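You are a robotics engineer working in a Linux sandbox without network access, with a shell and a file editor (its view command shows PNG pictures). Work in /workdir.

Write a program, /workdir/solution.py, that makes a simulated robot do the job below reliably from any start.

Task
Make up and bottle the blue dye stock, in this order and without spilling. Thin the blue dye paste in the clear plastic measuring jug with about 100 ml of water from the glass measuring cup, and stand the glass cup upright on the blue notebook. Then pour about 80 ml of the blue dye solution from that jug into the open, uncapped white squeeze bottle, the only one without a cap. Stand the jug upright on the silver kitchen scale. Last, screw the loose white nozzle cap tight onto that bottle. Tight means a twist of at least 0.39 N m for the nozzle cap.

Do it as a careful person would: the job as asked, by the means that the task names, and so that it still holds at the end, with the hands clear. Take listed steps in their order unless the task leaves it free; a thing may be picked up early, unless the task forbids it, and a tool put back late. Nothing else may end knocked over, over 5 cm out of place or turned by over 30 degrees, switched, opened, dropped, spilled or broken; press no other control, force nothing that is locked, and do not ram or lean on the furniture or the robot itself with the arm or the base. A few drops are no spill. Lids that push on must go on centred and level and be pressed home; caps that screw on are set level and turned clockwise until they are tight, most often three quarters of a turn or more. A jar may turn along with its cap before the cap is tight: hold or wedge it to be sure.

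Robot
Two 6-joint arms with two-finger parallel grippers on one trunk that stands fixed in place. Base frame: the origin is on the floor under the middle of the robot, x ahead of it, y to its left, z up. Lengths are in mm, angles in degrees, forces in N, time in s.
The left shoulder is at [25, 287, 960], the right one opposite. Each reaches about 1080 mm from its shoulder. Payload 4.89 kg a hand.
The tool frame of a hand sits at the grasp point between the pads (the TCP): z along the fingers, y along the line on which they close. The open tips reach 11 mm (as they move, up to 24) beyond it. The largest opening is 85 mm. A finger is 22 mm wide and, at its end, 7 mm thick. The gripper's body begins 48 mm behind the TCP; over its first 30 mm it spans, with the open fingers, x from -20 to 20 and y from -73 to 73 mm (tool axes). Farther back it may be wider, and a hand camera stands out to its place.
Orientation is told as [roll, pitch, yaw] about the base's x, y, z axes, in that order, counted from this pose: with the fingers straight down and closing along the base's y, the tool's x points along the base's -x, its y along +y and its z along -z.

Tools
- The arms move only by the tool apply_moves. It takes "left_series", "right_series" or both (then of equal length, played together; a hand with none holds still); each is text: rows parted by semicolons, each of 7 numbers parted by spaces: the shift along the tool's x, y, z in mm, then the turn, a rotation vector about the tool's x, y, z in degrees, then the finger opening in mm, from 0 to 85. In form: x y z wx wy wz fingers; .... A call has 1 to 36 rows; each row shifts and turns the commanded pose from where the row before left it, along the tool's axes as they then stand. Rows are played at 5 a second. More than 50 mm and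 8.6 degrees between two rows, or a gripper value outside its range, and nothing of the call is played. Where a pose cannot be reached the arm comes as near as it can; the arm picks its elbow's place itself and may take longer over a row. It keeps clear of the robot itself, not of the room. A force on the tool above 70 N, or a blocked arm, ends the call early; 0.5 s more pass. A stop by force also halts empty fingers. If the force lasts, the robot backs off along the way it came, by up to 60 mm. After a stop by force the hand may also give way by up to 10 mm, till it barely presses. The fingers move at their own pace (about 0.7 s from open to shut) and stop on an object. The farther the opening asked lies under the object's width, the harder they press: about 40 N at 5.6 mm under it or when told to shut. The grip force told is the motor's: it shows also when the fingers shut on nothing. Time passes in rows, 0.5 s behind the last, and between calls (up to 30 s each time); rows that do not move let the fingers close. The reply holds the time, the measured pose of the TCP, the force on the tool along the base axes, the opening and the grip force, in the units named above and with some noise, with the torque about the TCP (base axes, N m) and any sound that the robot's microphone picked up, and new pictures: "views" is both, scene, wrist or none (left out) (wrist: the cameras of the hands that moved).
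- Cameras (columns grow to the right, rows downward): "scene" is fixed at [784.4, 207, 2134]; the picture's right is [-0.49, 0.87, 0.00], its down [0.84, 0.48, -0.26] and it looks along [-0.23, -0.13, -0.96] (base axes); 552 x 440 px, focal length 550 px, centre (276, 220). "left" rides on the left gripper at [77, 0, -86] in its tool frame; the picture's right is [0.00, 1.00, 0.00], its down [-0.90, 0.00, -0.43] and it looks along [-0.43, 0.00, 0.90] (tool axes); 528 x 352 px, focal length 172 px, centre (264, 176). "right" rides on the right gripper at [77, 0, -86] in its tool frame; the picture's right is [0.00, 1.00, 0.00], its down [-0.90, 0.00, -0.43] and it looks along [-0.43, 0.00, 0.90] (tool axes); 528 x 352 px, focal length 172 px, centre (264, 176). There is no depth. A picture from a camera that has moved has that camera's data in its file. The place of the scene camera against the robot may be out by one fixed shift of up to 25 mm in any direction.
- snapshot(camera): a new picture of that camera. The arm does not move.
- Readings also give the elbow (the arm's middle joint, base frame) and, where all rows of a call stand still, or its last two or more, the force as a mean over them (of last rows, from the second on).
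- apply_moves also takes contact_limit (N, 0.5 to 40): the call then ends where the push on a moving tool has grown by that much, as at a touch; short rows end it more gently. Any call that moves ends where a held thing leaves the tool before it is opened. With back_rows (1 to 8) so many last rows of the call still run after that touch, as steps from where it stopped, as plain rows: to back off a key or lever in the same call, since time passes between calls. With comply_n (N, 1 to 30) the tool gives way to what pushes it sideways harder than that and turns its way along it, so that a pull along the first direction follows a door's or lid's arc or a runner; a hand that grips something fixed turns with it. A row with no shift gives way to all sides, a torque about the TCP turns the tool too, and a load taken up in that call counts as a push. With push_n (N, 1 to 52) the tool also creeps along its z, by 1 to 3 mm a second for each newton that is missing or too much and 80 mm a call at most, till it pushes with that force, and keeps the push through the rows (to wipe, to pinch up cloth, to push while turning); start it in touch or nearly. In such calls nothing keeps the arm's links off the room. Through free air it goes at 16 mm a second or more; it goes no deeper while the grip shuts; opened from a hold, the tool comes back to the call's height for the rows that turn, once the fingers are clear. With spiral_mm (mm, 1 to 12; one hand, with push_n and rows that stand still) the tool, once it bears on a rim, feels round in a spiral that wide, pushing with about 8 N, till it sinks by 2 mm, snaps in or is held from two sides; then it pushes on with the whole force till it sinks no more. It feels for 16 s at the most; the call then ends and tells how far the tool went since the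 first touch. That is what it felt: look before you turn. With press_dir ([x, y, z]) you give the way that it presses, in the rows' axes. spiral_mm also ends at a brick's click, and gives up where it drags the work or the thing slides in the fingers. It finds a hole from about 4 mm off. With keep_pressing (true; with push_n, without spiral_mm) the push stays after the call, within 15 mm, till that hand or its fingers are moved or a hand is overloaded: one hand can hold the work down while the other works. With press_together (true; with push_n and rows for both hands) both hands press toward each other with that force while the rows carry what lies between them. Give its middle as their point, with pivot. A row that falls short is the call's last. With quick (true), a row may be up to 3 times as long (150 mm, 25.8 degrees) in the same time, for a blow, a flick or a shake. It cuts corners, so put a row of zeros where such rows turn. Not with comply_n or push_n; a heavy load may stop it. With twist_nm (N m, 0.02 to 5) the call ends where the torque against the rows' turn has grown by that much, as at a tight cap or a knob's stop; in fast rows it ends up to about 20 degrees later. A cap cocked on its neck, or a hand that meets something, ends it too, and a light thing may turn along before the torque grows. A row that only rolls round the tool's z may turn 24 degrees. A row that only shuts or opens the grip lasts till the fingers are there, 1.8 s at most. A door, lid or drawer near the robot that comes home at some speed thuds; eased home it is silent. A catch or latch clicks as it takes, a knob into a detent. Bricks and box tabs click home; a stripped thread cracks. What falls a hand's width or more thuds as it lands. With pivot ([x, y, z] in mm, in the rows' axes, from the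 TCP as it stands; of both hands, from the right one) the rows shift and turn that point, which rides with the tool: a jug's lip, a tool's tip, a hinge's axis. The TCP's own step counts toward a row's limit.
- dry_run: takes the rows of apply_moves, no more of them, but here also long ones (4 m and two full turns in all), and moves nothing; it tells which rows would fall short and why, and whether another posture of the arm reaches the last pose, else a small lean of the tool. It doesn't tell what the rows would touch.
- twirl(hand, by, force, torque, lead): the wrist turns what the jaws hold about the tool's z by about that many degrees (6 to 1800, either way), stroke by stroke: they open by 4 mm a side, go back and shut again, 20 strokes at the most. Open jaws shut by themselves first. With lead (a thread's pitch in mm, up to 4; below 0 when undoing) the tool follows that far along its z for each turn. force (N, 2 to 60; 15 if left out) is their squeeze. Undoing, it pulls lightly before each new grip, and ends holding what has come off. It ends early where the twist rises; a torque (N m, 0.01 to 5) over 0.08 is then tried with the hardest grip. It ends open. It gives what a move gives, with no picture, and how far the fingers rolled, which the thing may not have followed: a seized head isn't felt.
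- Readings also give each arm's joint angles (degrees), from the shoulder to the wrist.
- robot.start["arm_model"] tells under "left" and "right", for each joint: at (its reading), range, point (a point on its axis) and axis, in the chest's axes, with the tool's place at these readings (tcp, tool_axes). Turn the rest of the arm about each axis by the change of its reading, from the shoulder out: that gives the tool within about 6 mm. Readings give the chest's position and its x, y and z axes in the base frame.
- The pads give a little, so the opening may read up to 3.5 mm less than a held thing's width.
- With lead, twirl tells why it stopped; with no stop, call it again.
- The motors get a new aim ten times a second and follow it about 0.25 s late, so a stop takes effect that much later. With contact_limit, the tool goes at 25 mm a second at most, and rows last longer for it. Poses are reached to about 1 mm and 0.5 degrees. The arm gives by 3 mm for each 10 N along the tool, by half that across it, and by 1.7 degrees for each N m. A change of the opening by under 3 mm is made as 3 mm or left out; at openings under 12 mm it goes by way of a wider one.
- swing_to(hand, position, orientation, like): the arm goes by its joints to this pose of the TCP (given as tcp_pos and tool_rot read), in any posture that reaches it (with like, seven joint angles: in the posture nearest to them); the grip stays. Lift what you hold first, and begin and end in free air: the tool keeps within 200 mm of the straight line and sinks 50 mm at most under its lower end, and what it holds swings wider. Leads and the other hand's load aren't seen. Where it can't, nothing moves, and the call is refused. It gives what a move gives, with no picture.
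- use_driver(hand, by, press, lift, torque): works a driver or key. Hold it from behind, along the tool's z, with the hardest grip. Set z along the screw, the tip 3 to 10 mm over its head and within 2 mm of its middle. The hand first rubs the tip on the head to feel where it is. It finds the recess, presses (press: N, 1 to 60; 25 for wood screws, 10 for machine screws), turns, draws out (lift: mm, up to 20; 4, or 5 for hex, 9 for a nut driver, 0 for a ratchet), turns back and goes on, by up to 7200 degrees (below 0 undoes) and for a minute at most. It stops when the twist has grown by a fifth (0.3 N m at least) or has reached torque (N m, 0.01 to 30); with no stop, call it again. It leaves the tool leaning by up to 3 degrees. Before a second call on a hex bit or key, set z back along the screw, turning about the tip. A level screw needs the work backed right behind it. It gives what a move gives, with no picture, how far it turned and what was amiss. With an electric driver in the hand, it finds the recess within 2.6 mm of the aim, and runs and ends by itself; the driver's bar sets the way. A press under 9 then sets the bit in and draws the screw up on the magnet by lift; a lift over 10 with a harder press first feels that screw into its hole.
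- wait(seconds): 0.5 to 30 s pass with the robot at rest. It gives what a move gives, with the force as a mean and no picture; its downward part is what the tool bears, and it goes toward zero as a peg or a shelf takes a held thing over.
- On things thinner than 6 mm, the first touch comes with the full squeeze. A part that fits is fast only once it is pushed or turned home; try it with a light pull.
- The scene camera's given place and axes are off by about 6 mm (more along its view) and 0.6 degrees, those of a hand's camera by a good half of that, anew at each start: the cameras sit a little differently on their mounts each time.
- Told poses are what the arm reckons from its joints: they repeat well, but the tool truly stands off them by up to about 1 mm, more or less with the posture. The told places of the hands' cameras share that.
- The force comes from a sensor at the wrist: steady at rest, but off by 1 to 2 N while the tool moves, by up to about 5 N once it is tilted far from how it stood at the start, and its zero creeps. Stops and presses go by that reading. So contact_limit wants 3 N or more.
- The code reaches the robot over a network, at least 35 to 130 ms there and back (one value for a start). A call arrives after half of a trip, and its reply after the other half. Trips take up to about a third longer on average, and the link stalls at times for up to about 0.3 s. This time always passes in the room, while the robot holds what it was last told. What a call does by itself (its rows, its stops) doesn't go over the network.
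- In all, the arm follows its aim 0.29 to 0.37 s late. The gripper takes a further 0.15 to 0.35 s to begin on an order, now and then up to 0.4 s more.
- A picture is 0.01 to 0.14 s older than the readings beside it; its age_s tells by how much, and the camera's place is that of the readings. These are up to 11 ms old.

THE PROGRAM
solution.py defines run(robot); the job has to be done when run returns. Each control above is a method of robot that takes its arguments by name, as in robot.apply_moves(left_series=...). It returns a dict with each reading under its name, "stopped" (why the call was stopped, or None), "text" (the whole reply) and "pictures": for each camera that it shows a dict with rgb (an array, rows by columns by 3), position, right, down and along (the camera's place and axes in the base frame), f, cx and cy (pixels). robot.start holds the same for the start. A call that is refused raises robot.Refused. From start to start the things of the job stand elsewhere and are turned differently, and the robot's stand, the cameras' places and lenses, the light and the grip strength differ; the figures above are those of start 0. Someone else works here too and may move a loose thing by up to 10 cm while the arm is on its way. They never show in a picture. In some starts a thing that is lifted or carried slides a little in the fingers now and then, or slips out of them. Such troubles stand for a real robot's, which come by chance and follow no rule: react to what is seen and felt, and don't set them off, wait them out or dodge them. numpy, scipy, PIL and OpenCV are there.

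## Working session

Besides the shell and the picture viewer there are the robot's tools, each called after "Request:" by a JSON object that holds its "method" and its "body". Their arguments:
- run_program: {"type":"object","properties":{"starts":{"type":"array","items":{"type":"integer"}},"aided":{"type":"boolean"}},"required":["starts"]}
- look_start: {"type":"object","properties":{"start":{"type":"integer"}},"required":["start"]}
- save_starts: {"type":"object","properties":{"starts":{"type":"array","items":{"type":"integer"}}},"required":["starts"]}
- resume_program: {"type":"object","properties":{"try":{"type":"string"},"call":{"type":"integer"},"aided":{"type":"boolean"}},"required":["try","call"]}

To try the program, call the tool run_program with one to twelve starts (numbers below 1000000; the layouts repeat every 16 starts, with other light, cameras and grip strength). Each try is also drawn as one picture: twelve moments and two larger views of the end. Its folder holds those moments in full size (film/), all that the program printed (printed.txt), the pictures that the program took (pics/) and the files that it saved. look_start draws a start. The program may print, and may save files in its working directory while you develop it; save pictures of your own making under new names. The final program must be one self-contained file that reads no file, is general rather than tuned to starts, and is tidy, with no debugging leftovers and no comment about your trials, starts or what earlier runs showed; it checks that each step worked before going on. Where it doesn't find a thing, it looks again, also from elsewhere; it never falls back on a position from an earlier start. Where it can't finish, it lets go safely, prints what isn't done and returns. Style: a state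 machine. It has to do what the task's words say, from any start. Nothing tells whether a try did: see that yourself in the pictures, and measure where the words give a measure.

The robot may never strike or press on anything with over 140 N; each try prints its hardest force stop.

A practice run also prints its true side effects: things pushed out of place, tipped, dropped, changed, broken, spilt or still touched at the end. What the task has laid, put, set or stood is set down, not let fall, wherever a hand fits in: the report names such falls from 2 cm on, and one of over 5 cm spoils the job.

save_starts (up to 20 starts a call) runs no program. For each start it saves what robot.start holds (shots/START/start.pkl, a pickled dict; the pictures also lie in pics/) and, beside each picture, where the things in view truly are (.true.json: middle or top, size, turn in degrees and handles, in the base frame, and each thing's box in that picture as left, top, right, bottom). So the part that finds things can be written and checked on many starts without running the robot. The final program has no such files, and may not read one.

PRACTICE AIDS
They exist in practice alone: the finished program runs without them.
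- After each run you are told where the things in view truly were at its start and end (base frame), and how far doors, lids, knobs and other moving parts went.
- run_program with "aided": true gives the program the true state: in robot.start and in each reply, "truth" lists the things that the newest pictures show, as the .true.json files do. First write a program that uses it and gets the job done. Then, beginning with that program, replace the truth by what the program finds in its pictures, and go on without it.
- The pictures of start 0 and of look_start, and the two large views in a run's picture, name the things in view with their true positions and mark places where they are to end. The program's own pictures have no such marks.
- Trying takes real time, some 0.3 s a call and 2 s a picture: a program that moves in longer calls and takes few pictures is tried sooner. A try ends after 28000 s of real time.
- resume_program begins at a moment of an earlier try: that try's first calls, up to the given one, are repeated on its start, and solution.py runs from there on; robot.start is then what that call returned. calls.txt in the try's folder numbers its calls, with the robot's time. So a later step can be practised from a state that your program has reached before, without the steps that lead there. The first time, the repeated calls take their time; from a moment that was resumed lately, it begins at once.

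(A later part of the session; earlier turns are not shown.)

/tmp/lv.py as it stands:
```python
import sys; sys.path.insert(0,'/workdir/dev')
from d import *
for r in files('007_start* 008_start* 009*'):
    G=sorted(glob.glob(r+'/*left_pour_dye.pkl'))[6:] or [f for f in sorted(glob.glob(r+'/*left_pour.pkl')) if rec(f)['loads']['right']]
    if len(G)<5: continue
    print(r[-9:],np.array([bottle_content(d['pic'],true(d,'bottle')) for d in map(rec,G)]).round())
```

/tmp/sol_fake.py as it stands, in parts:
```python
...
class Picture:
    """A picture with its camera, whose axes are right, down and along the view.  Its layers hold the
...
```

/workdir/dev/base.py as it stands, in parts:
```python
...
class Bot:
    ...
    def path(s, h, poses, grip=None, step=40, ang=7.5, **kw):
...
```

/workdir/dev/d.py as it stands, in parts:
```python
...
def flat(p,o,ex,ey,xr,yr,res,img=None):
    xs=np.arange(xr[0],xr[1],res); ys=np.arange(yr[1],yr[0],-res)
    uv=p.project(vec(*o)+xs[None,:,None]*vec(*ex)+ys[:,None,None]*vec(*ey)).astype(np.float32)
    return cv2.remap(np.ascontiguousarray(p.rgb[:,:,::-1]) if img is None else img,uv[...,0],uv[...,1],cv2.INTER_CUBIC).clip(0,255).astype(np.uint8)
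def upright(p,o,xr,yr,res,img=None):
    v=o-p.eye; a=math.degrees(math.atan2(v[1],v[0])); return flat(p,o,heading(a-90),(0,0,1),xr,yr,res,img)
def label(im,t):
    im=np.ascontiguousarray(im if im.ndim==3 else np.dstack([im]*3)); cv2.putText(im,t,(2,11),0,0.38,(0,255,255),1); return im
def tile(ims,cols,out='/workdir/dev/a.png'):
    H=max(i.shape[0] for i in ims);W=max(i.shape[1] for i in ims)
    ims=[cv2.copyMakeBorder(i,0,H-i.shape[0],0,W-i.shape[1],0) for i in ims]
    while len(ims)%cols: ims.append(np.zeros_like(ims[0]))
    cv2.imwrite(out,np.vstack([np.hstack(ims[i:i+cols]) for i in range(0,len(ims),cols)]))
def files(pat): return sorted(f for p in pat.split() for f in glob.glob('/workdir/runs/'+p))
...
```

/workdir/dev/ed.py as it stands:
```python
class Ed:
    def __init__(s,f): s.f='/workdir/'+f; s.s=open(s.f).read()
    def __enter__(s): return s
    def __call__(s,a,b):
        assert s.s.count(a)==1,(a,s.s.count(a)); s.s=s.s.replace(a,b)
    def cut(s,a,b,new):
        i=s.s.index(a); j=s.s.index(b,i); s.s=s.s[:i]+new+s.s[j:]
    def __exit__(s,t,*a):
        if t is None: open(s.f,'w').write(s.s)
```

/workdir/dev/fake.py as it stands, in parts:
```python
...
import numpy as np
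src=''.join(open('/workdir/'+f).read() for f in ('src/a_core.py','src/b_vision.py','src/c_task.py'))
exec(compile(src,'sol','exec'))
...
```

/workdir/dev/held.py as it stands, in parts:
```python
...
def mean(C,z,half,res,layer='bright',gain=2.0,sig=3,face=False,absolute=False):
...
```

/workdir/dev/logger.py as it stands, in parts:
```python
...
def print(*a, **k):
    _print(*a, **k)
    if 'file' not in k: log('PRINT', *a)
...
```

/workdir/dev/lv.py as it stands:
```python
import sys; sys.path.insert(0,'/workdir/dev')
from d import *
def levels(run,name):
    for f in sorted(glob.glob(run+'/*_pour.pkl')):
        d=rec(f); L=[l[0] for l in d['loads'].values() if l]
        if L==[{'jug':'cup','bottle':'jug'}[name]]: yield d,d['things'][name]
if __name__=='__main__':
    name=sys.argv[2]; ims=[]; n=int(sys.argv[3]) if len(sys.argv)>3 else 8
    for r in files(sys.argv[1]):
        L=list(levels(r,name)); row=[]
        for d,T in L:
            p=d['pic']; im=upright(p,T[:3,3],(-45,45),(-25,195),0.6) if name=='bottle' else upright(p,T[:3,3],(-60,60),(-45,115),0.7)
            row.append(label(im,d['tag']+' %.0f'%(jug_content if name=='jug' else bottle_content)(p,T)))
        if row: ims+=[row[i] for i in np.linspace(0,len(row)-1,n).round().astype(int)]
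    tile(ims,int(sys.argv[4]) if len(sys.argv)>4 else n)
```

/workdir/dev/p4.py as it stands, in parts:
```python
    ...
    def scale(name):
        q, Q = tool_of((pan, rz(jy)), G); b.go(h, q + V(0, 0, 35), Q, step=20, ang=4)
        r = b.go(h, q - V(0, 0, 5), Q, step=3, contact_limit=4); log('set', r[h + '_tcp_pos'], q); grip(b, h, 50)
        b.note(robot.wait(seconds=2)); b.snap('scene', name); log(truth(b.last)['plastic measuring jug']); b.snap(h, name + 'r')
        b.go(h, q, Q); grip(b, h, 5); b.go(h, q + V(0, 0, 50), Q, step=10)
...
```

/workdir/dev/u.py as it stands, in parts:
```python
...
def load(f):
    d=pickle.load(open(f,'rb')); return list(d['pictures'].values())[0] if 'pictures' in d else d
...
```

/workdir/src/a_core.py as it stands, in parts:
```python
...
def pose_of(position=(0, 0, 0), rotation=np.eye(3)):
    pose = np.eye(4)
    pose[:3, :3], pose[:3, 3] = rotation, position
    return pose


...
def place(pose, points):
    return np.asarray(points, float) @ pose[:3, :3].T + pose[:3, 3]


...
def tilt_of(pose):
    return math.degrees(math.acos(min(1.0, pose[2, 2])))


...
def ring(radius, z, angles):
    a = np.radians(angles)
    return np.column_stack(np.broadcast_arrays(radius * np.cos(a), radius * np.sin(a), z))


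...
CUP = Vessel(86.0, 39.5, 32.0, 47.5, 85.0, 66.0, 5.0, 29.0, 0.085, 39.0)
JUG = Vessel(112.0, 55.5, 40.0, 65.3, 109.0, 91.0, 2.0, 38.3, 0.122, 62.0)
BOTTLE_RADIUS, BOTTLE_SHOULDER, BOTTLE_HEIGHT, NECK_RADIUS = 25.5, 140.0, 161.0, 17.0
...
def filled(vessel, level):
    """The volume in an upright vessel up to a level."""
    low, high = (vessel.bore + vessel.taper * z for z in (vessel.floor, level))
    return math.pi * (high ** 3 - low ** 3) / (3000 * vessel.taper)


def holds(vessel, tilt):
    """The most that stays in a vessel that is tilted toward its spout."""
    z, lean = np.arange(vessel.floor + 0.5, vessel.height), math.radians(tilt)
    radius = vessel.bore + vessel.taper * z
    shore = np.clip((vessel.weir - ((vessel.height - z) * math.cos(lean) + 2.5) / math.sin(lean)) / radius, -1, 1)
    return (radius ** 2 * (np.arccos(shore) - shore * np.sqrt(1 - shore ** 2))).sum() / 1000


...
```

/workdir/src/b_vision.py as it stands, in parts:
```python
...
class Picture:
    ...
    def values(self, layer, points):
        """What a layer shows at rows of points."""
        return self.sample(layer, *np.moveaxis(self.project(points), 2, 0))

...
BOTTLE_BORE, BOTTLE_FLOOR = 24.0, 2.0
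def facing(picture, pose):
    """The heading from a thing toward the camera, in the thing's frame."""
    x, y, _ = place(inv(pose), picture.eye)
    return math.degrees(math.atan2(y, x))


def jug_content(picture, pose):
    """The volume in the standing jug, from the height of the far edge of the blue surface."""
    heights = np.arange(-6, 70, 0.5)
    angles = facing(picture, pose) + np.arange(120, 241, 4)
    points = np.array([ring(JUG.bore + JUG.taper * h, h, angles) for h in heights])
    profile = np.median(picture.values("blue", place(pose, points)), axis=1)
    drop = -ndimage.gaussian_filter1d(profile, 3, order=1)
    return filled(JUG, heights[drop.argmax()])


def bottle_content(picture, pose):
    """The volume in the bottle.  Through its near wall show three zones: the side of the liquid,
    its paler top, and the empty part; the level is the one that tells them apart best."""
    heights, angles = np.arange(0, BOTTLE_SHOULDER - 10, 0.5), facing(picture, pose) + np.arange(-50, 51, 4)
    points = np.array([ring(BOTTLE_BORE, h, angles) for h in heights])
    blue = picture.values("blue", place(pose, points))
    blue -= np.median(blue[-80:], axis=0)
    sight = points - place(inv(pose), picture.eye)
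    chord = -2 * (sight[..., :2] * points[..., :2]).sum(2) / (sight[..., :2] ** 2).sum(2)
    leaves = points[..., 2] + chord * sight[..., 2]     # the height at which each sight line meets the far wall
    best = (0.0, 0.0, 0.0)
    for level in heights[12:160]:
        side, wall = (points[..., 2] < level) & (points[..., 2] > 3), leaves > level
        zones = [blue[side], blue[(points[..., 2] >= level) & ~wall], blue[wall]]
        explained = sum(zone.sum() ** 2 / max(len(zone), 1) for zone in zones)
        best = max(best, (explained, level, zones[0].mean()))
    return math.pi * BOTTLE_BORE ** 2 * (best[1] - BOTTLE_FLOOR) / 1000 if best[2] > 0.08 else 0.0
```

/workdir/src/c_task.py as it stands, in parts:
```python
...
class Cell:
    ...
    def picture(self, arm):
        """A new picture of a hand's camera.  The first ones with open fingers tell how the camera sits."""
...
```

View /workdir/dev/a.png

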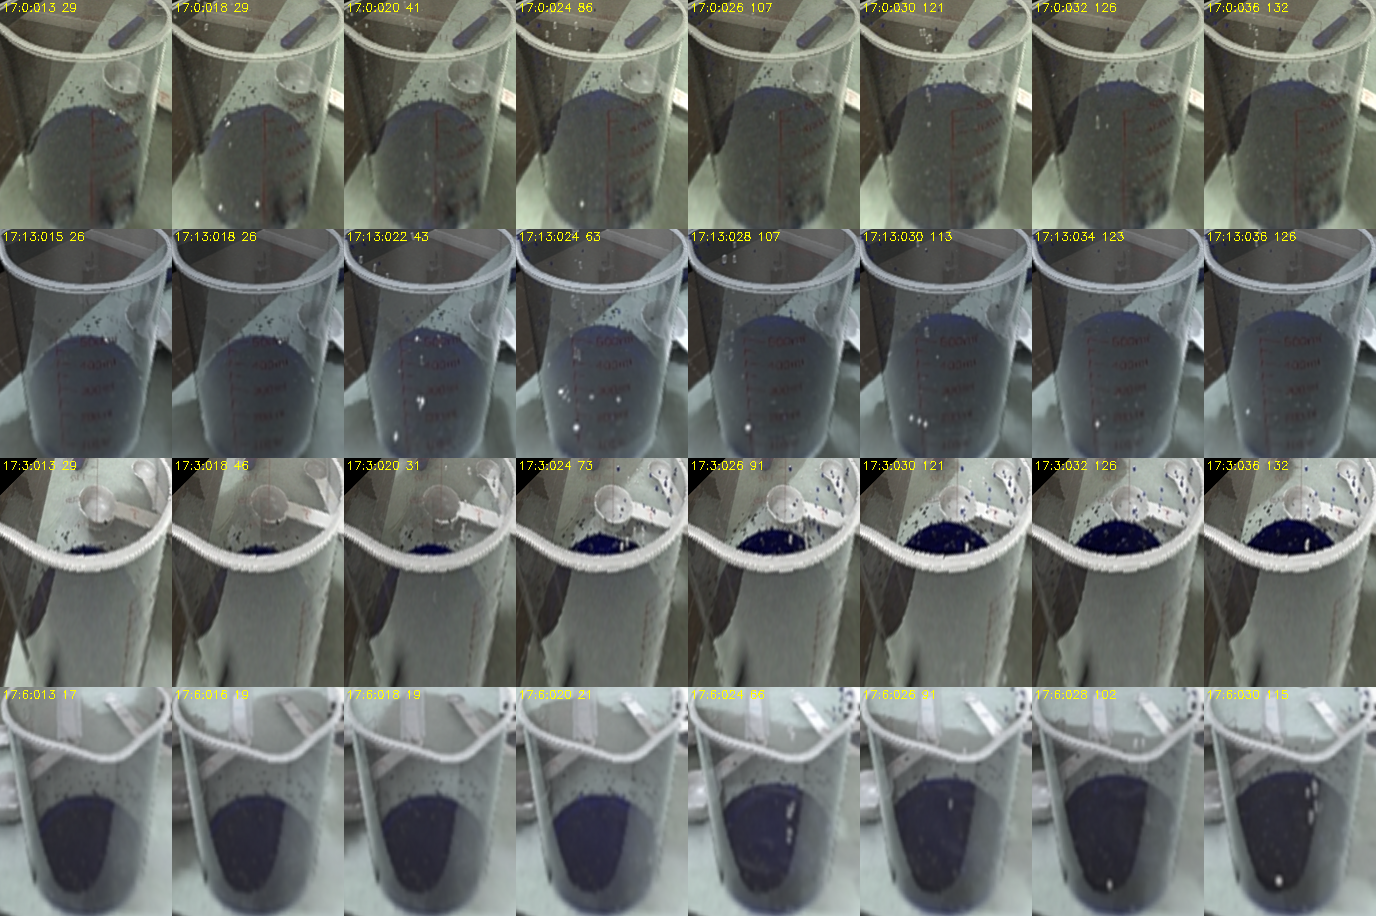

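```bash
cd /workdir && export OMP_NUM_THREADS=1 OPENBLAS_NUM_THREADS=1 && cat > dev/sc.py <<'E'
import sys; sys.path.insert(0,'/workdir/dev')
from d import *
ims=[]
for r in files(sys.argv[1]):
    if not os.path.exists(r+'/scale.pkl'): continue
    d=pickle.load(open(r+'/scale.pkl','rb')); s=d['shot']; T=d['scale']
    P=pose_of(s['position'],np.array([s['right'],s['down'],s['along']]).T); p=Picture(s,P); p.rgb=np.float32(s['rgb'])
    im=flat(p,place(T,(-104,0,18)),-T[:3,1],T[:3,0],(-70,70),(-45,45),0.5)
    ims.append(label(im,r.split('/')[-1]))
tile(ims,min(5,len(ims)))
E
python3 dev/sc.py '017*'
cat > dev/lt.py <<'E'
import sys; sys.path.insert(0,'/workdir/dev')
from lv import *
name=sys.argv[2]; V={'jug':CUP,'bottle':JUG}[name]
for r in files(sys.argv[1]):
    row=[]; base=None
    for d,T in levels(r,name):
        h=[h for h,l in d['loads'].items() if l][0]; tl=tilt_of(d['tools'][h]@inv(d['loads'][h][1]))
        v=(jug_content if name=='jug' else bottle_content)(d['pic'],T)
        if base is None:
            base=v or 0; e=d['pic'].eye-place(T,(0,0,45 if name=='jug' else 95)); row.append('dip %2.0f d %3.0f base %3.0f |'%(math.degrees(math.atan2(e[2],norm(e[:2]))),norm(e),base)); continue
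        row.append('%.0f:--'%tl if v is None else '%.0f:%.0f'%(tl,v-base)+('=%.0f'%(v-base+holds(V,tl)) if v-base>12 else ''))
    if row: print('%-7s'%r.split('/')[-1].replace('_start',':')[1:],' '.join(row))
E
python3 dev/lt.py '00[789]* 01*' jug;  python3 dev/lt.py '00[789]* 01*' bottle
```

```text
09:12   dip 40 d 216 base  26 | 30:2 36:0 42:-2 48:25=157 53:47=157 57:68=157 61:87=154 63:92=151 65:100=154
09:2    dip 40 d 219 base  24 | 30:0 36:0 43:5 48:27=160 52:239=350 57:68=156 61:92=159 63:97=158 63:100=159
10:13   dip 40 d 215 base  26 | 30:0 36:0 43:12=167 48:32=166 53:60=170 57:79=167 60:95=168 61:100=168
10:23   dip 51 d 213 base  91 | 29:0 37:-61 42:0 48:-48 53:3 57:-18 62:5 67:21=67 72:40=66 80:54=60 82:59=62
10:28   dip 40 d 216 base  26 | 30:0 36:-2 43:0 48:10 53:45=154 57:268=357 62:79=145 64:92=146 65:97=148
10:3    dip 51 d 217 base  21 | 29:24=227 37:27=205 42:24=181 48:29=163 53:39=149 57:62=150 61:81=149 67:97=143 70:108=141 71:119=148
10:39   dip 53 d 226 base  31 | 29:2 36:2 43:12=168 48:40=173 53:50=160 57:79=168 61:90=158 63:98=158 64:101=155 65:103=157
10:4    dip 39 d 227 base  29 | 29:0 37:0 43:0 48:20=153 53:47=157 57:66=154 62:92=159 65:98=151 66:106=154
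10:58   dip 41 d 219 base  26 | 30:2 37:0 43:2 48:25=158 52:52=164 57:60=149 62:89=155 63:103=162
10:6    dip 40 d 223 base  29 | 30:2 36:0 43:5 48:27=159 52:47=159 57:73=161 60:79=151 63:90=150 64:95=153 64:92=150 64:92=150 64:92=150 64:95=153 64:95=153 64:95=153 64:92=150 64:92=150 64:95=153 64:95=153 64:98=155 64:92=150 64:95=153 64:95=153
17:0    dip 40 d 216 base  29 | 30:-7 36:0 43:12=167 48:40=173 52:58=169 57:79=167 61:90=161 62:92=157 64:98=156 64:98=154 65:103=157
17:13   dip 40 d 215 base  26 | 30:0 36:0 43:17=172 48:37=172 53:256=365 57:81=168 59:87=164 62:100=165 62:97=160 63:100=160
17:3    dip 51 d 218 base  29 | 29:17=220 36:17=196 42:2 48:32=165 53:45=155 57:63=151 61:79=146 65:92=145 67:98=143 68:98=139 69:103=142
17:6    dip 39 d 273 base  17 | 29:2 36:2 43:5 48:24=158 53:49=159 57:75=163 61:86=156 63:99=160
09:12   dip 15 d 226 base   0 | 54:0 59:0 61:0 63:0 66:22=84 67:28=82 67:32=83
09:2    dip 15 d 234 base   0 | 54:0 58:0 61:0 63:7 65:19=86 68:37=84 68:43=86 69:47=85 69:52=88 70:54=86 70:60=88 71:63=88 72:66=88 73:73=90 73:77=90 74:80=90 75:89=95
10:13   dip 15 d 230 base   0 | 54:0 59:27=152 61:43=150 63:56=140 65:66=135 66:71=130 67:78=128
10:23   dip 15 d 237 base   0 | 54:21=207 56:36=196 57:54=197 60:69=187 59:76=197
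10:28   dip 26 d 236 base   0 | 54:0 59:30=157 61:40=145 63:55=136 65:65=130 66:71=127 67:77=125 69:0
10:3    dip 16 d 229 base   0 | 54:9 59:50=179 61:71=179 62:76=169 62:79=168 63:83=166 64:87=164
10:39   dip 15 d 225 base   0 | 54:0 59:31=156 61:0 63:52=140 65:62=127 67:65=116 69:0 69:66=105 70:0
10:4    dip 15 d 232 base   0 | 54:0 59:34=161 61:50=153 63:61=143 64:64=140 65:70=134 66:72=133 66:73=131 67:0
10:58   dip 25 d 231 base   0 | 54:0 59:24=152 61:42=149 63:55=142 66:71=133 66:77=134 67:80=128 68:82=129
10:6    dip 15 d 231 base   0 | 54:7 60:33=152 62:52=148 64:59=134 65:66=131 67:71=125 67:73=121 68:75=121 69:76=114 69:77=116
17:0    dip 16 d 229 base   0 | 56:0 59:0 61:0 63:0 66:0 67:0 67:0
17:13   dip 15 d 230 base   0 | 56:0 59:0 61:0 63:0 66:0 67:0 67:0
17:3    dip 16 d 229 base   0 | 56:0 59:10 61:16=121 63:43=129 66:61=120 68:74=121 68:80=123
17:6    dip 15 d 231 base   0 | 56:0 59:11 61:20=124 64:42=121 66:61=119 68:71=118 69:77=115 69:0
```

View /workdir/dev/a.png

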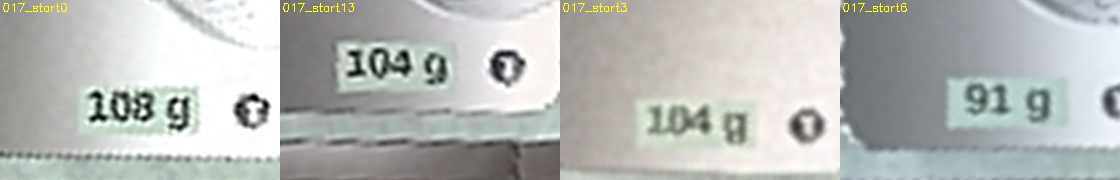

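```bash
cd /workdir && export OMP_NUM_THREADS=1 OPENBLAS_NUM_THREADS=1 && cat > /tmp/e.py <<'E'
import sys; sys.path.insert(0,'/workdir/dev')
from ed import Ed
with Ed('src/b_vision.py') as e:
    i=e.s.index('def jug_content(')
    e.s=e.s[:i]+'''def jug_content(picture, pose):
    """The volume in the standing jug, from the height of the far edge of the blue surface."""
    heights, angles = np.arange(-8, 45, 0.25), facing(picture, pose) + np.arange(135, 226, 3)
    points = place(pose, [ring(JUG.bore + JUG.taper * h, h, angles) for h in heights])
    dye = np.nan_to_num(picture.values("blue", points) - 0.3 * picture.values("bright", points))
    drop = -ndimage.gaussian_filter1d(dye, 6, axis=0, order=1)
    return filled(JUG, heights[np.sqrt(drop.clip(0)).mean(1).argmax()])


def bottle_content(picture, pose):
    """The volume in the bottle.  Through its near wall show three zones: the side of the liquid,
    its paler top, and the empty part; the level is the one that tells them apart best."""
    heights, angles = np.arange(0, 110, 0.5), facing(picture, pose) + np.arange(-50, 51, 4)
    points = np.array([ring(BOTTLE_BORE, h, angles) for h in heights])
    dye = np.dstack([picture.values(layer, place(pose, points)) for layer in ("blue", "bright")]) * (1, -1)
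    dye = np.nan_to_num(dye - np.median(dye[-50:], axis=0))
    sight = points - place(inv(pose), picture.eye)
    chord = -2 * (sight[..., :2] * points[..., :2]).sum(2) / (sight[..., :2] ** 2).sum(2)
    enters, leaves = points[..., 2], points[..., 2] + chord * sight[..., 2]     # heights at the near and far wall
    best = (0.0, 0.0, 0.0)
    for level in heights[12:140]:
        zones = [dye[(enters < level) & (enters > 3)], dye[(enters >= level) & (leaves <= level)], dye[leaves > level]]
        explained = sum((zone.sum(0) ** 2).sum() / max(len(zone), 1) for zone in zones)
        best = max(best, (explained, level, zones[0].mean(0).sum()))
    return math.pi * BOTTLE_BORE ** 2 * (best[1] - BOTTLE_FLOOR) / 1000 if best[2] > 0.13 else 0.0
'''
E
python3 /tmp/e.py; python3 dev/lt.py '00[789]* 01*' jug | cut -c1-170;  python3 dev/lt.py '00[789]* 01*' bottle | cut -c1-170
```

```text
09:12   dip 40 d 216 base  26 | 30:0 36:0 42:0 48:25=157 53:47=157 57:65=154 61:85=152 63:93=152 65:99=152
09:2    dip 40 d 219 base  24 | 30:0 36:0 43:6 48:29=163 52:-26 57:66=155 61:85=152 63:92=153 63:97=157
10:13   dip 40 d 215 base  25 | 30:1 36:0 43:15=170 48:35=169 53:61=171 57:80=168 60:92=166 61:103=171
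10:23   dip 51 d 213 base  20 | 29:0 37:-1 42:0 48:19=153 53:79=189 57:55=144 62:73=139 67:91=137 72:112=138 80:127=133 82:131=133
10:28   dip 40 d 216 base  27 | 30:0 36:0 43:1 48:13=146 53:44=153 57:185=274 62:77=144 64:87=141 65:93=144
10:3    dip 51 d 217 base  31 | 29:1 37:0 42:1 48:12=146 53:31=140 57:57=144 61:74=142 67:91=137 70:101=134 71:110=140
10:39   dip 53 d 226 base  36 | 29:0 36:0 43:10 48:32=166 53:49=159 57:75=164 61:85=153 63:94=154 64:99=153 65:101=155
10:4    dip 39 d 227 base  31 | 29:0 37:-1 43:0 48:20=153 53:42=152 57:63=152 62:82=148 65:92=146 66:95=143
10:58   dip 41 d 219 base  27 | 30:0 37:0 43:5 48:25=158 52:47=159 57:65=154 62:85=151 63:100=160
10:6    dip 40 d 223 base  27 | 30:0 36:1 43:7 48:36=168 52:46=158 57:73=161 60:83=155 63:91=151 64:96=154 64:93=151 64:95=153 64:93=151 64:95=153 64:93=151 64:96=154 64:
17:0    dip 40 d 216 base  27 | 30:-2 36:4 43:21=176 48:49=182 52:59=170 57:77=166 61:93=165 62:96=161 64:102=159 64:102=158 65:104=158
17:13   dip 40 d 215 base  24 | 30:0 36:0 43:26=180 48:39=174 53:180=290 57:80=166 59:89=166 62:100=165 62:100=163 63:101=161
17:3    dip 51 d 218 base  30 | 29:-2 36:-1 42:5 48:27=160 53:41=151 57:64=152 61:80=147 65:92=145 67:99=144 68:100=142 69:105=143
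17:6    dip 39 d 273 base  21 | 29:1 36:1 43:4 48:23=157 53:46=155 57:68=156 61:81=152 63:94=156
09:12   dip 15 d 226 base   0 | 54:0 59:0 61:0 63:0 66:23=85 67:29=83 67:33=84
09:2    dip 15 d 234 base   0 | 54:0 58:0 61:0 63:0 65:21=87 68:40=87 68:45=87 69:49=87 69:54=89 70:55=87 70:61=89 71:64=89 72:66=88 73:74=90 73:78=91 74:81=91 75:89=95
10:13   dip 15 d 230 base   0 | 54:0 59:33=158 61:46=153 63:57=140 65:67=136 66:71=130 67:78=128
10:23   dip 15 d 237 base   0 | 54:23=208 56:43=203 57:57=199 60:70=188 59:77=198
10:28   dip 26 d 236 base   0 | 54:0 59:30=157 61:41=146 63:56=137 65:65=130 66:73=129 67:78=126 69:0
10:3    dip 16 d 229 base   0 | 54:0 59:0 61:71=179 62:77=170 62:80=169 63:84=167 64:88=165
10:39   dip 15 d 225 base   0 | 54:0 59:32=157 61:0 63:53=141 65:62=128 67:66=117 69:69=108 69:68=107 70:0
10:4    dip 15 d 232 base   0 | 54:0 59:34=161 61:51=154 63:62=143 64:64=140 65:71=136 66:74=135 66:74=132 67:76=129
10:58   dip 25 d 231 base   0 | 54:0 59:28=155 61:44=151 63:56=143 66:71=133 66:77=134 67:80=128 68:82=129
10:6    dip 15 d 231 base   0 | 54:0 60:33=152 62:52=149 64:59=134 65:67=132 67:72=126 67:75=123 68:76=122 69:78=116 69:78=117
17:0    dip 16 d 229 base   0 | 56:0 59:0 61:0 63:0 66:0 67:0 67:0
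17:13   dip 15 d 230 base   0 | 56:0 59:0 61:0 63:0 66:0 67:0 67:0
17:3    dip 16 d 229 base   0 | 56:0 59:61=186 61:16=121 63:44=130 66:62=121 68:74=121 68:80=123
17:6    dip 15 d 231 base   0 | 56:0 59:11 61:21=125 64:43=122 66:62=120 68:71=118 69:78=116 69:83=118
```

```bash
cd /workdir && export OMP_NUM_THREADS=1 OPENBLAS_NUM_THREADS=1 && cat > /tmp/v.py <<'E'
import sys; sys.path.insert(0,'/workdir/dev')
from lv import *
ims=[]
for name,L in (('jug',[('009_start2',5),('010_start28',6),('017_start13',5),('010_start23',5),('017_start13',3),('017_start0',4)]),('bottle',[('010_start28',-1),('010_start3',2),('010_start39',3),('010_start39',-1),('017_start3',2),('010_start3',1)])):
    for r,i in L:
        d,T=list(levels('/workdir/runs/'+r,name))[i]; p=d['pic']
        im=upright(p,T[:3,3],(-60,60),(-25,195),0.55) if name=='bottle' else upright(p,T[:3,3],(-60,60),(-45,115),0.55)
        ims.append(label(im,d['tag']+' %.0f'%(jug_content if name=='jug' else bottle_content)(p,T)))
tile(ims,6)
E
python3 /tmp/v.py
```

```text
(no output)
```

View /workdir/dev/a.png

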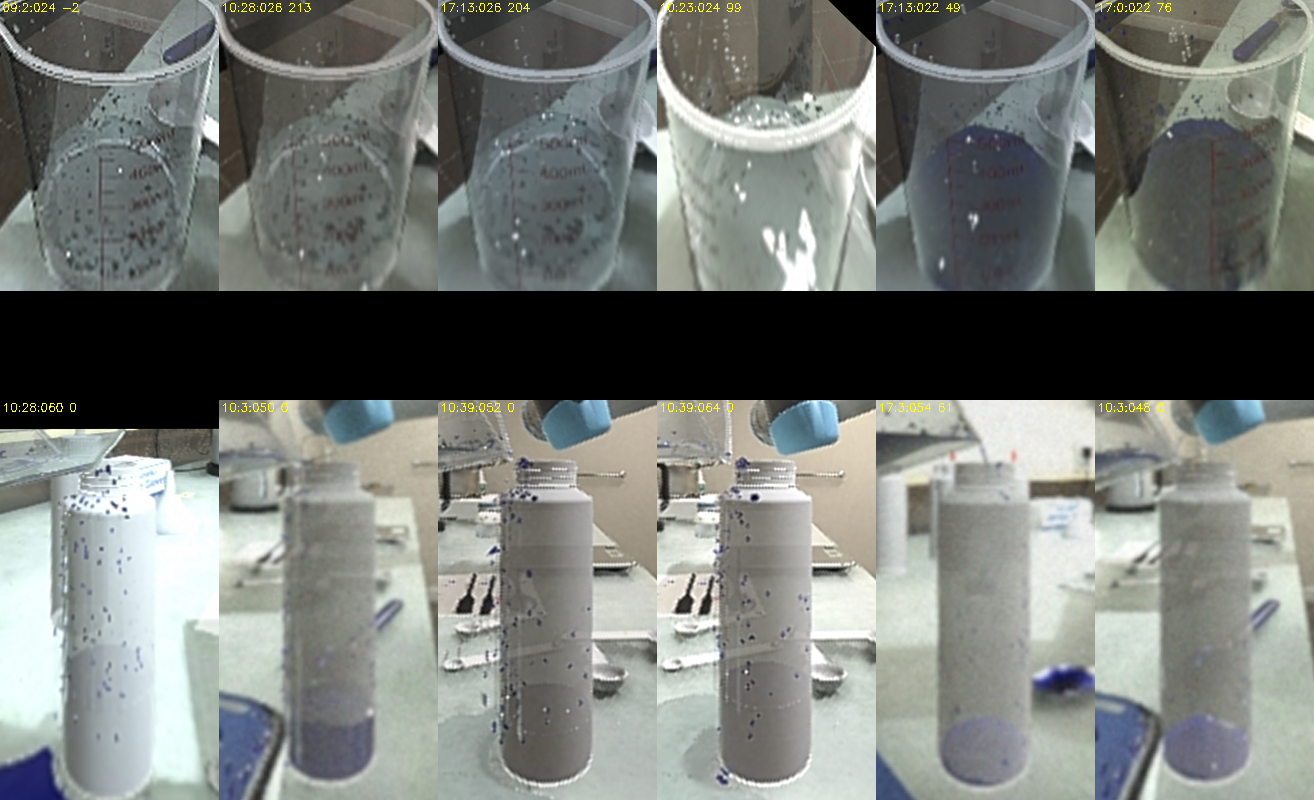

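```bash
cd /workdir && export OMP_NUM_THREADS=1 OPENBLAS_NUM_THREADS=1 && cat > /tmp/e.py <<'E'
import sys; sys.path.insert(0,'/workdir/dev')
from ed import Ed
with Ed('src/b_vision.py') as e:
    i=e.s.index('def jug_content(')
    e.s=e.s[:i]+'''def jug_content(picture, pose):
    """The volume in the standing jug, from the height of the far edge of the blue surface; 0 if none shows."""
    heights, angles = np.arange(-8, 50, 0.25), facing(picture, pose) + np.arange(130, 231, 3)
    points = place(pose, [ring(JUG.bore + JUG.taper * h, h, angles) for h in heights])
    drop = -ndimage.gaussian_filter1d(picture.values("blue", points), 7, axis=0, order=1)
    edge = np.sqrt(np.fmax(drop, 0)).mean(1)
    return filled(JUG, heights[edge.argmax()]) if edge.max() > 0.05 else 0.0


def bottle_content(picture, pose):
    """The volume in the bottle; 0 if no blue shows.  Through its near wall show three zones: the side of
    the liquid, its paler top, and the empty part; the level is the one that tells them apart best."""
    heights, angles = np.arange(0, BOTTLE_SHOULDER - 10, 0.5), facing(picture, pose) + np.arange(-50, 51, 4)
    points = np.array([ring(BOTTLE_BORE, h, angles) for h in heights])
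    blue = picture.values("blue", place(pose, points))
    blue -= np.median(blue[-80:], axis=0)
    sight = points - place(inv(pose), picture.eye)
    chord = -2 * (sight[..., :2] * points[..., :2]).sum(2) / (sight[..., :2] ** 2).sum(2)
    usable = np.isfinite(blue) & (points[..., 2] > 3)
    enters, leaves = points[usable][:, 2], (points[..., 2] + chord * sight[..., 2])[usable]    # at the near and far wall
    best = (0.0, 0.0, 0.0)
    for level in heights[12:160]:
        zone = (enters >= level) * 1 + (leaves > level)
        sums, counts = np.bincount(zone, blue[usable], 3), np.bincount(zone, None, 3).clip(1)
        best = max(best, ((sums ** 2 / counts).sum(), level, sums[0] / counts[0]))
    return math.pi * BOTTLE_BORE ** 2 * (best[1] - BOTTLE_FLOOR) / 1000 if best[2] > 0.08 else 0.0
'''
E
python3 /tmp/e.py; python3 dev/lt.py '00[789]* 01*' jug | cut -c1-170;  python3 dev/lt.py '00[789]* 01*' bottle | cut -c1-170
cat > /tmp/v.py <<'E'
import sys; sys.path.insert(0,'/workdir/dev')
from lv import *
for r in files('009* 01*'):
    row=[]
    for d,pose in levels(r,'jug'):
        picture=d['pic']
        heights, angles = np.arange(-8, 50, 0.25), facing(picture, pose) + np.arange(130, 231, 3)
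        points = place(pose, [ring(JUG.bore + JUG.taper * h, h, angles) for h in heights])
        drop = -ndimage.gaussian_filter1d(picture.values("blue", points), 7, axis=0, order=1)
        row.append(int(1000*np.sqrt(np.fmax(drop, 0)).mean(1).max()))
    if row: print(r[-11:],row)
E
python3 /tmp/v.py
```

```text
09:12   dip 40 d 216 base  27 | 30:-1 36:-1 42:-4 48:26=159 53:47=157 57:65=155 61:84=151 63:93=152 65:99=152
09:2    dip 40 d 219 base  25 | 30:0 36:0 43:5 48:28=161 52:-25 57:67=155 61:84=151 63:90=152 63:96=156
10:13   dip 40 d 215 base  26 | 30:0 36:0 43:12=167 48:33=167 53:61=171 57:79=167 60:92=166 61:101=169
10:23   dip 51 d 213 base  20 | 29:0 37:0 42:0 48:18=151 53:60=170 57:55=144 62:77=143 67:93=139 72:113=139 80:128=134 82:132=135
10:28   dip 40 d 216 base  27 | 30:0 36:0 43:-2 48:11 53:42=152 57:-27 62:77=144 64:87=141 65:93=144
10:3    dip 51 d 217 base  32 | 29:0 37:0 42:0 48:11 53:30=139 57:55=143 61:72=140 67:90=136 70:98=131 71:108=138
10:39   dip 53 d 226 base  35 | 29:0 36:1 43:12=168 48:34=167 53:54=164 57:75=164 61:86=154 63:96=155 64:100=154 65:102=156
10:4    dip 39 d 227 base  31 | 29:-1 37:-2 43:-2 48:17=150 53:42=152 57:63=152 62:82=148 65:92=146 66:95=143
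10:58   dip 41 d 219 base  27 | 30:1 37:0 43:4 48:23=156 52:47=159 57:65=154 62:87=153 63:100=160
10:6    dip 40 d 223 base  27 | 30:2 36:0 43:6 48:36=168 52:46=158 57:73=161 60:83=155 63:91=151 64:96=154 64:93=151 64:95=153 64:93=151 64:95=153 64:93=151 64:97=155 64:
17:0    dip 40 d 216 base  29 | 30:-5 36:2 43:17=172 48:46=180 52:58=169 57:76=165 61:92=164 62:95=160 64:100=158 64:100=157 65:104=158
17:13   dip 40 d 215 base  25 | 30:0 36:0 43:23=178 48:38=173 53:-25 57:77=164 59:86=164 62:99=164 62:99=161 63:100=159
17:3    dip 51 d 218 base  30 | 29:-1 36:0 42:6 48:26=159 53:41=151 57:63=151 61:80=147 65:92=145 67:98=143 68:99=140 69:103=142
17:6    dip 39 d 273 base  20 | 29:0 36:1 43:4 48:22=155 53:47=156 57:70=158 61:83=154 63:97=158
09:12   dip 15 d 226 base   0 | 54:0 59:0 61:0 63:0 66:22=84 67:28=82 67:32=83
09:2    dip 15 d 234 base   0 | 54:0 58:0 61:0 63:7 65:19=86 68:37=84 68:43=86 69:47=85 69:52=88 70:54=86 70:60=88 71:63=88 72:66=88 73:73=90 73:77=90 74:80=90 75:89=95
10:13   dip 15 d 230 base   0 | 54:0 59:27=152 61:43=150 63:56=140 65:66=135 66:71=130 67:78=128
10:23   dip 15 d 237 base   0 | 54:21=207 56:36=196 57:54=197 60:69=187 59:76=197
10:28   dip 26 d 236 base   0 | 54:0 59:30=157 61:40=145 63:55=136 65:65=130 66:71=127 67:77=125 69:0
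10:3    dip 16 d 229 base   0 | 54:9 59:50=179 61:71=179 62:76=169 62:79=168 63:83=166 64:87=164
10:39   dip 15 d 225 base   0 | 54:0 59:31=156 61:0 63:52=140 65:62=127 67:65=116 69:0 69:66=105 70:0
10:4    dip 15 d 232 base   0 | 54:0 59:34=161 61:50=153 63:61=143 64:64=140 65:70=134 66:72=133 66:73=131 67:0
10:58   dip 25 d 231 base   0 | 54:0 59:24=152 61:42=149 63:55=142 66:71=133 66:77=134 67:80=128 68:82=129
10:6    dip 15 d 231 base   0 | 54:7 60:33=152 62:52=148 64:59=134 65:66=131 67:71=125 67:73=121 68:75=121 69:76=114 69:77=116
17:0    dip 16 d 229 base   0 | 56:0 59:0 61:27=134 63:40=121 66:62=123 67:75=124 67:75=124
17:13   dip 15 d 230 base   0 | 56:0 59:0 61:26=127 63:44=128 66:66=125 67:73=122 67:78=127
17:3    dip 16 d 229 base   0 | 56:0 59:10 61:16=121 63:43=129 66:61=120 68:74=121 68:80=123
17:6    dip 15 d 231 base   0 | 56:0 59:11 61:20=124 64:42=121 66:61=119 68:71=118 69:77=115 69:0
009_start12 [62, 62, 62, 65, 72, 82, 91, 101, 102, 103]
/009_start2 [71, 73, 70, 73, 78, 28, 75, 83, 83, 112]
010_start13 [64, 65, 66, 76, 78, 83, 79, 85, 109]
010_start23 [78, 77, 76, 75, 102, 51, 130, 129, 165, 174, 161, 184]
010_start28 [62, 58, 59, 82, 59, 73, 34, 76, 87, 83]
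/010_start3 [66, 72, 72, 70, 109, 124, 130, 166, 164, 189, 231]
010_start39 [153, 148, 150, 177, 155, 130, 148, 176, 173, 167, 170]
/010_start4 [67, 65, 67, 90, 69, 76, 76, 74, 84, 80]
010_start58 [72, 71, 73, 84, 71, 72, 70, 72, 104]
/010_start6 [67, 62, 64, 84, 73, 82, 76, 73, 76, 74, 72, 72, 71, 72, 70, 71, 72, 71, 71, 72, 72, 71, 72, 72]
/017_start0 [71, 75, 62, 72, 85, 71, 76, 88, 84, 86, 85, 86]
017_start13 [66, 66, 66, 77, 83, 35, 91, 91, 95, 95, 94]
/017_start3 [64, 71, 72, 102, 131, 123, 145, 159, 190, 195, 191, 204]
/017_start6 [80, 81, 82, 96, 85, 73, 80, 79, 75]
```

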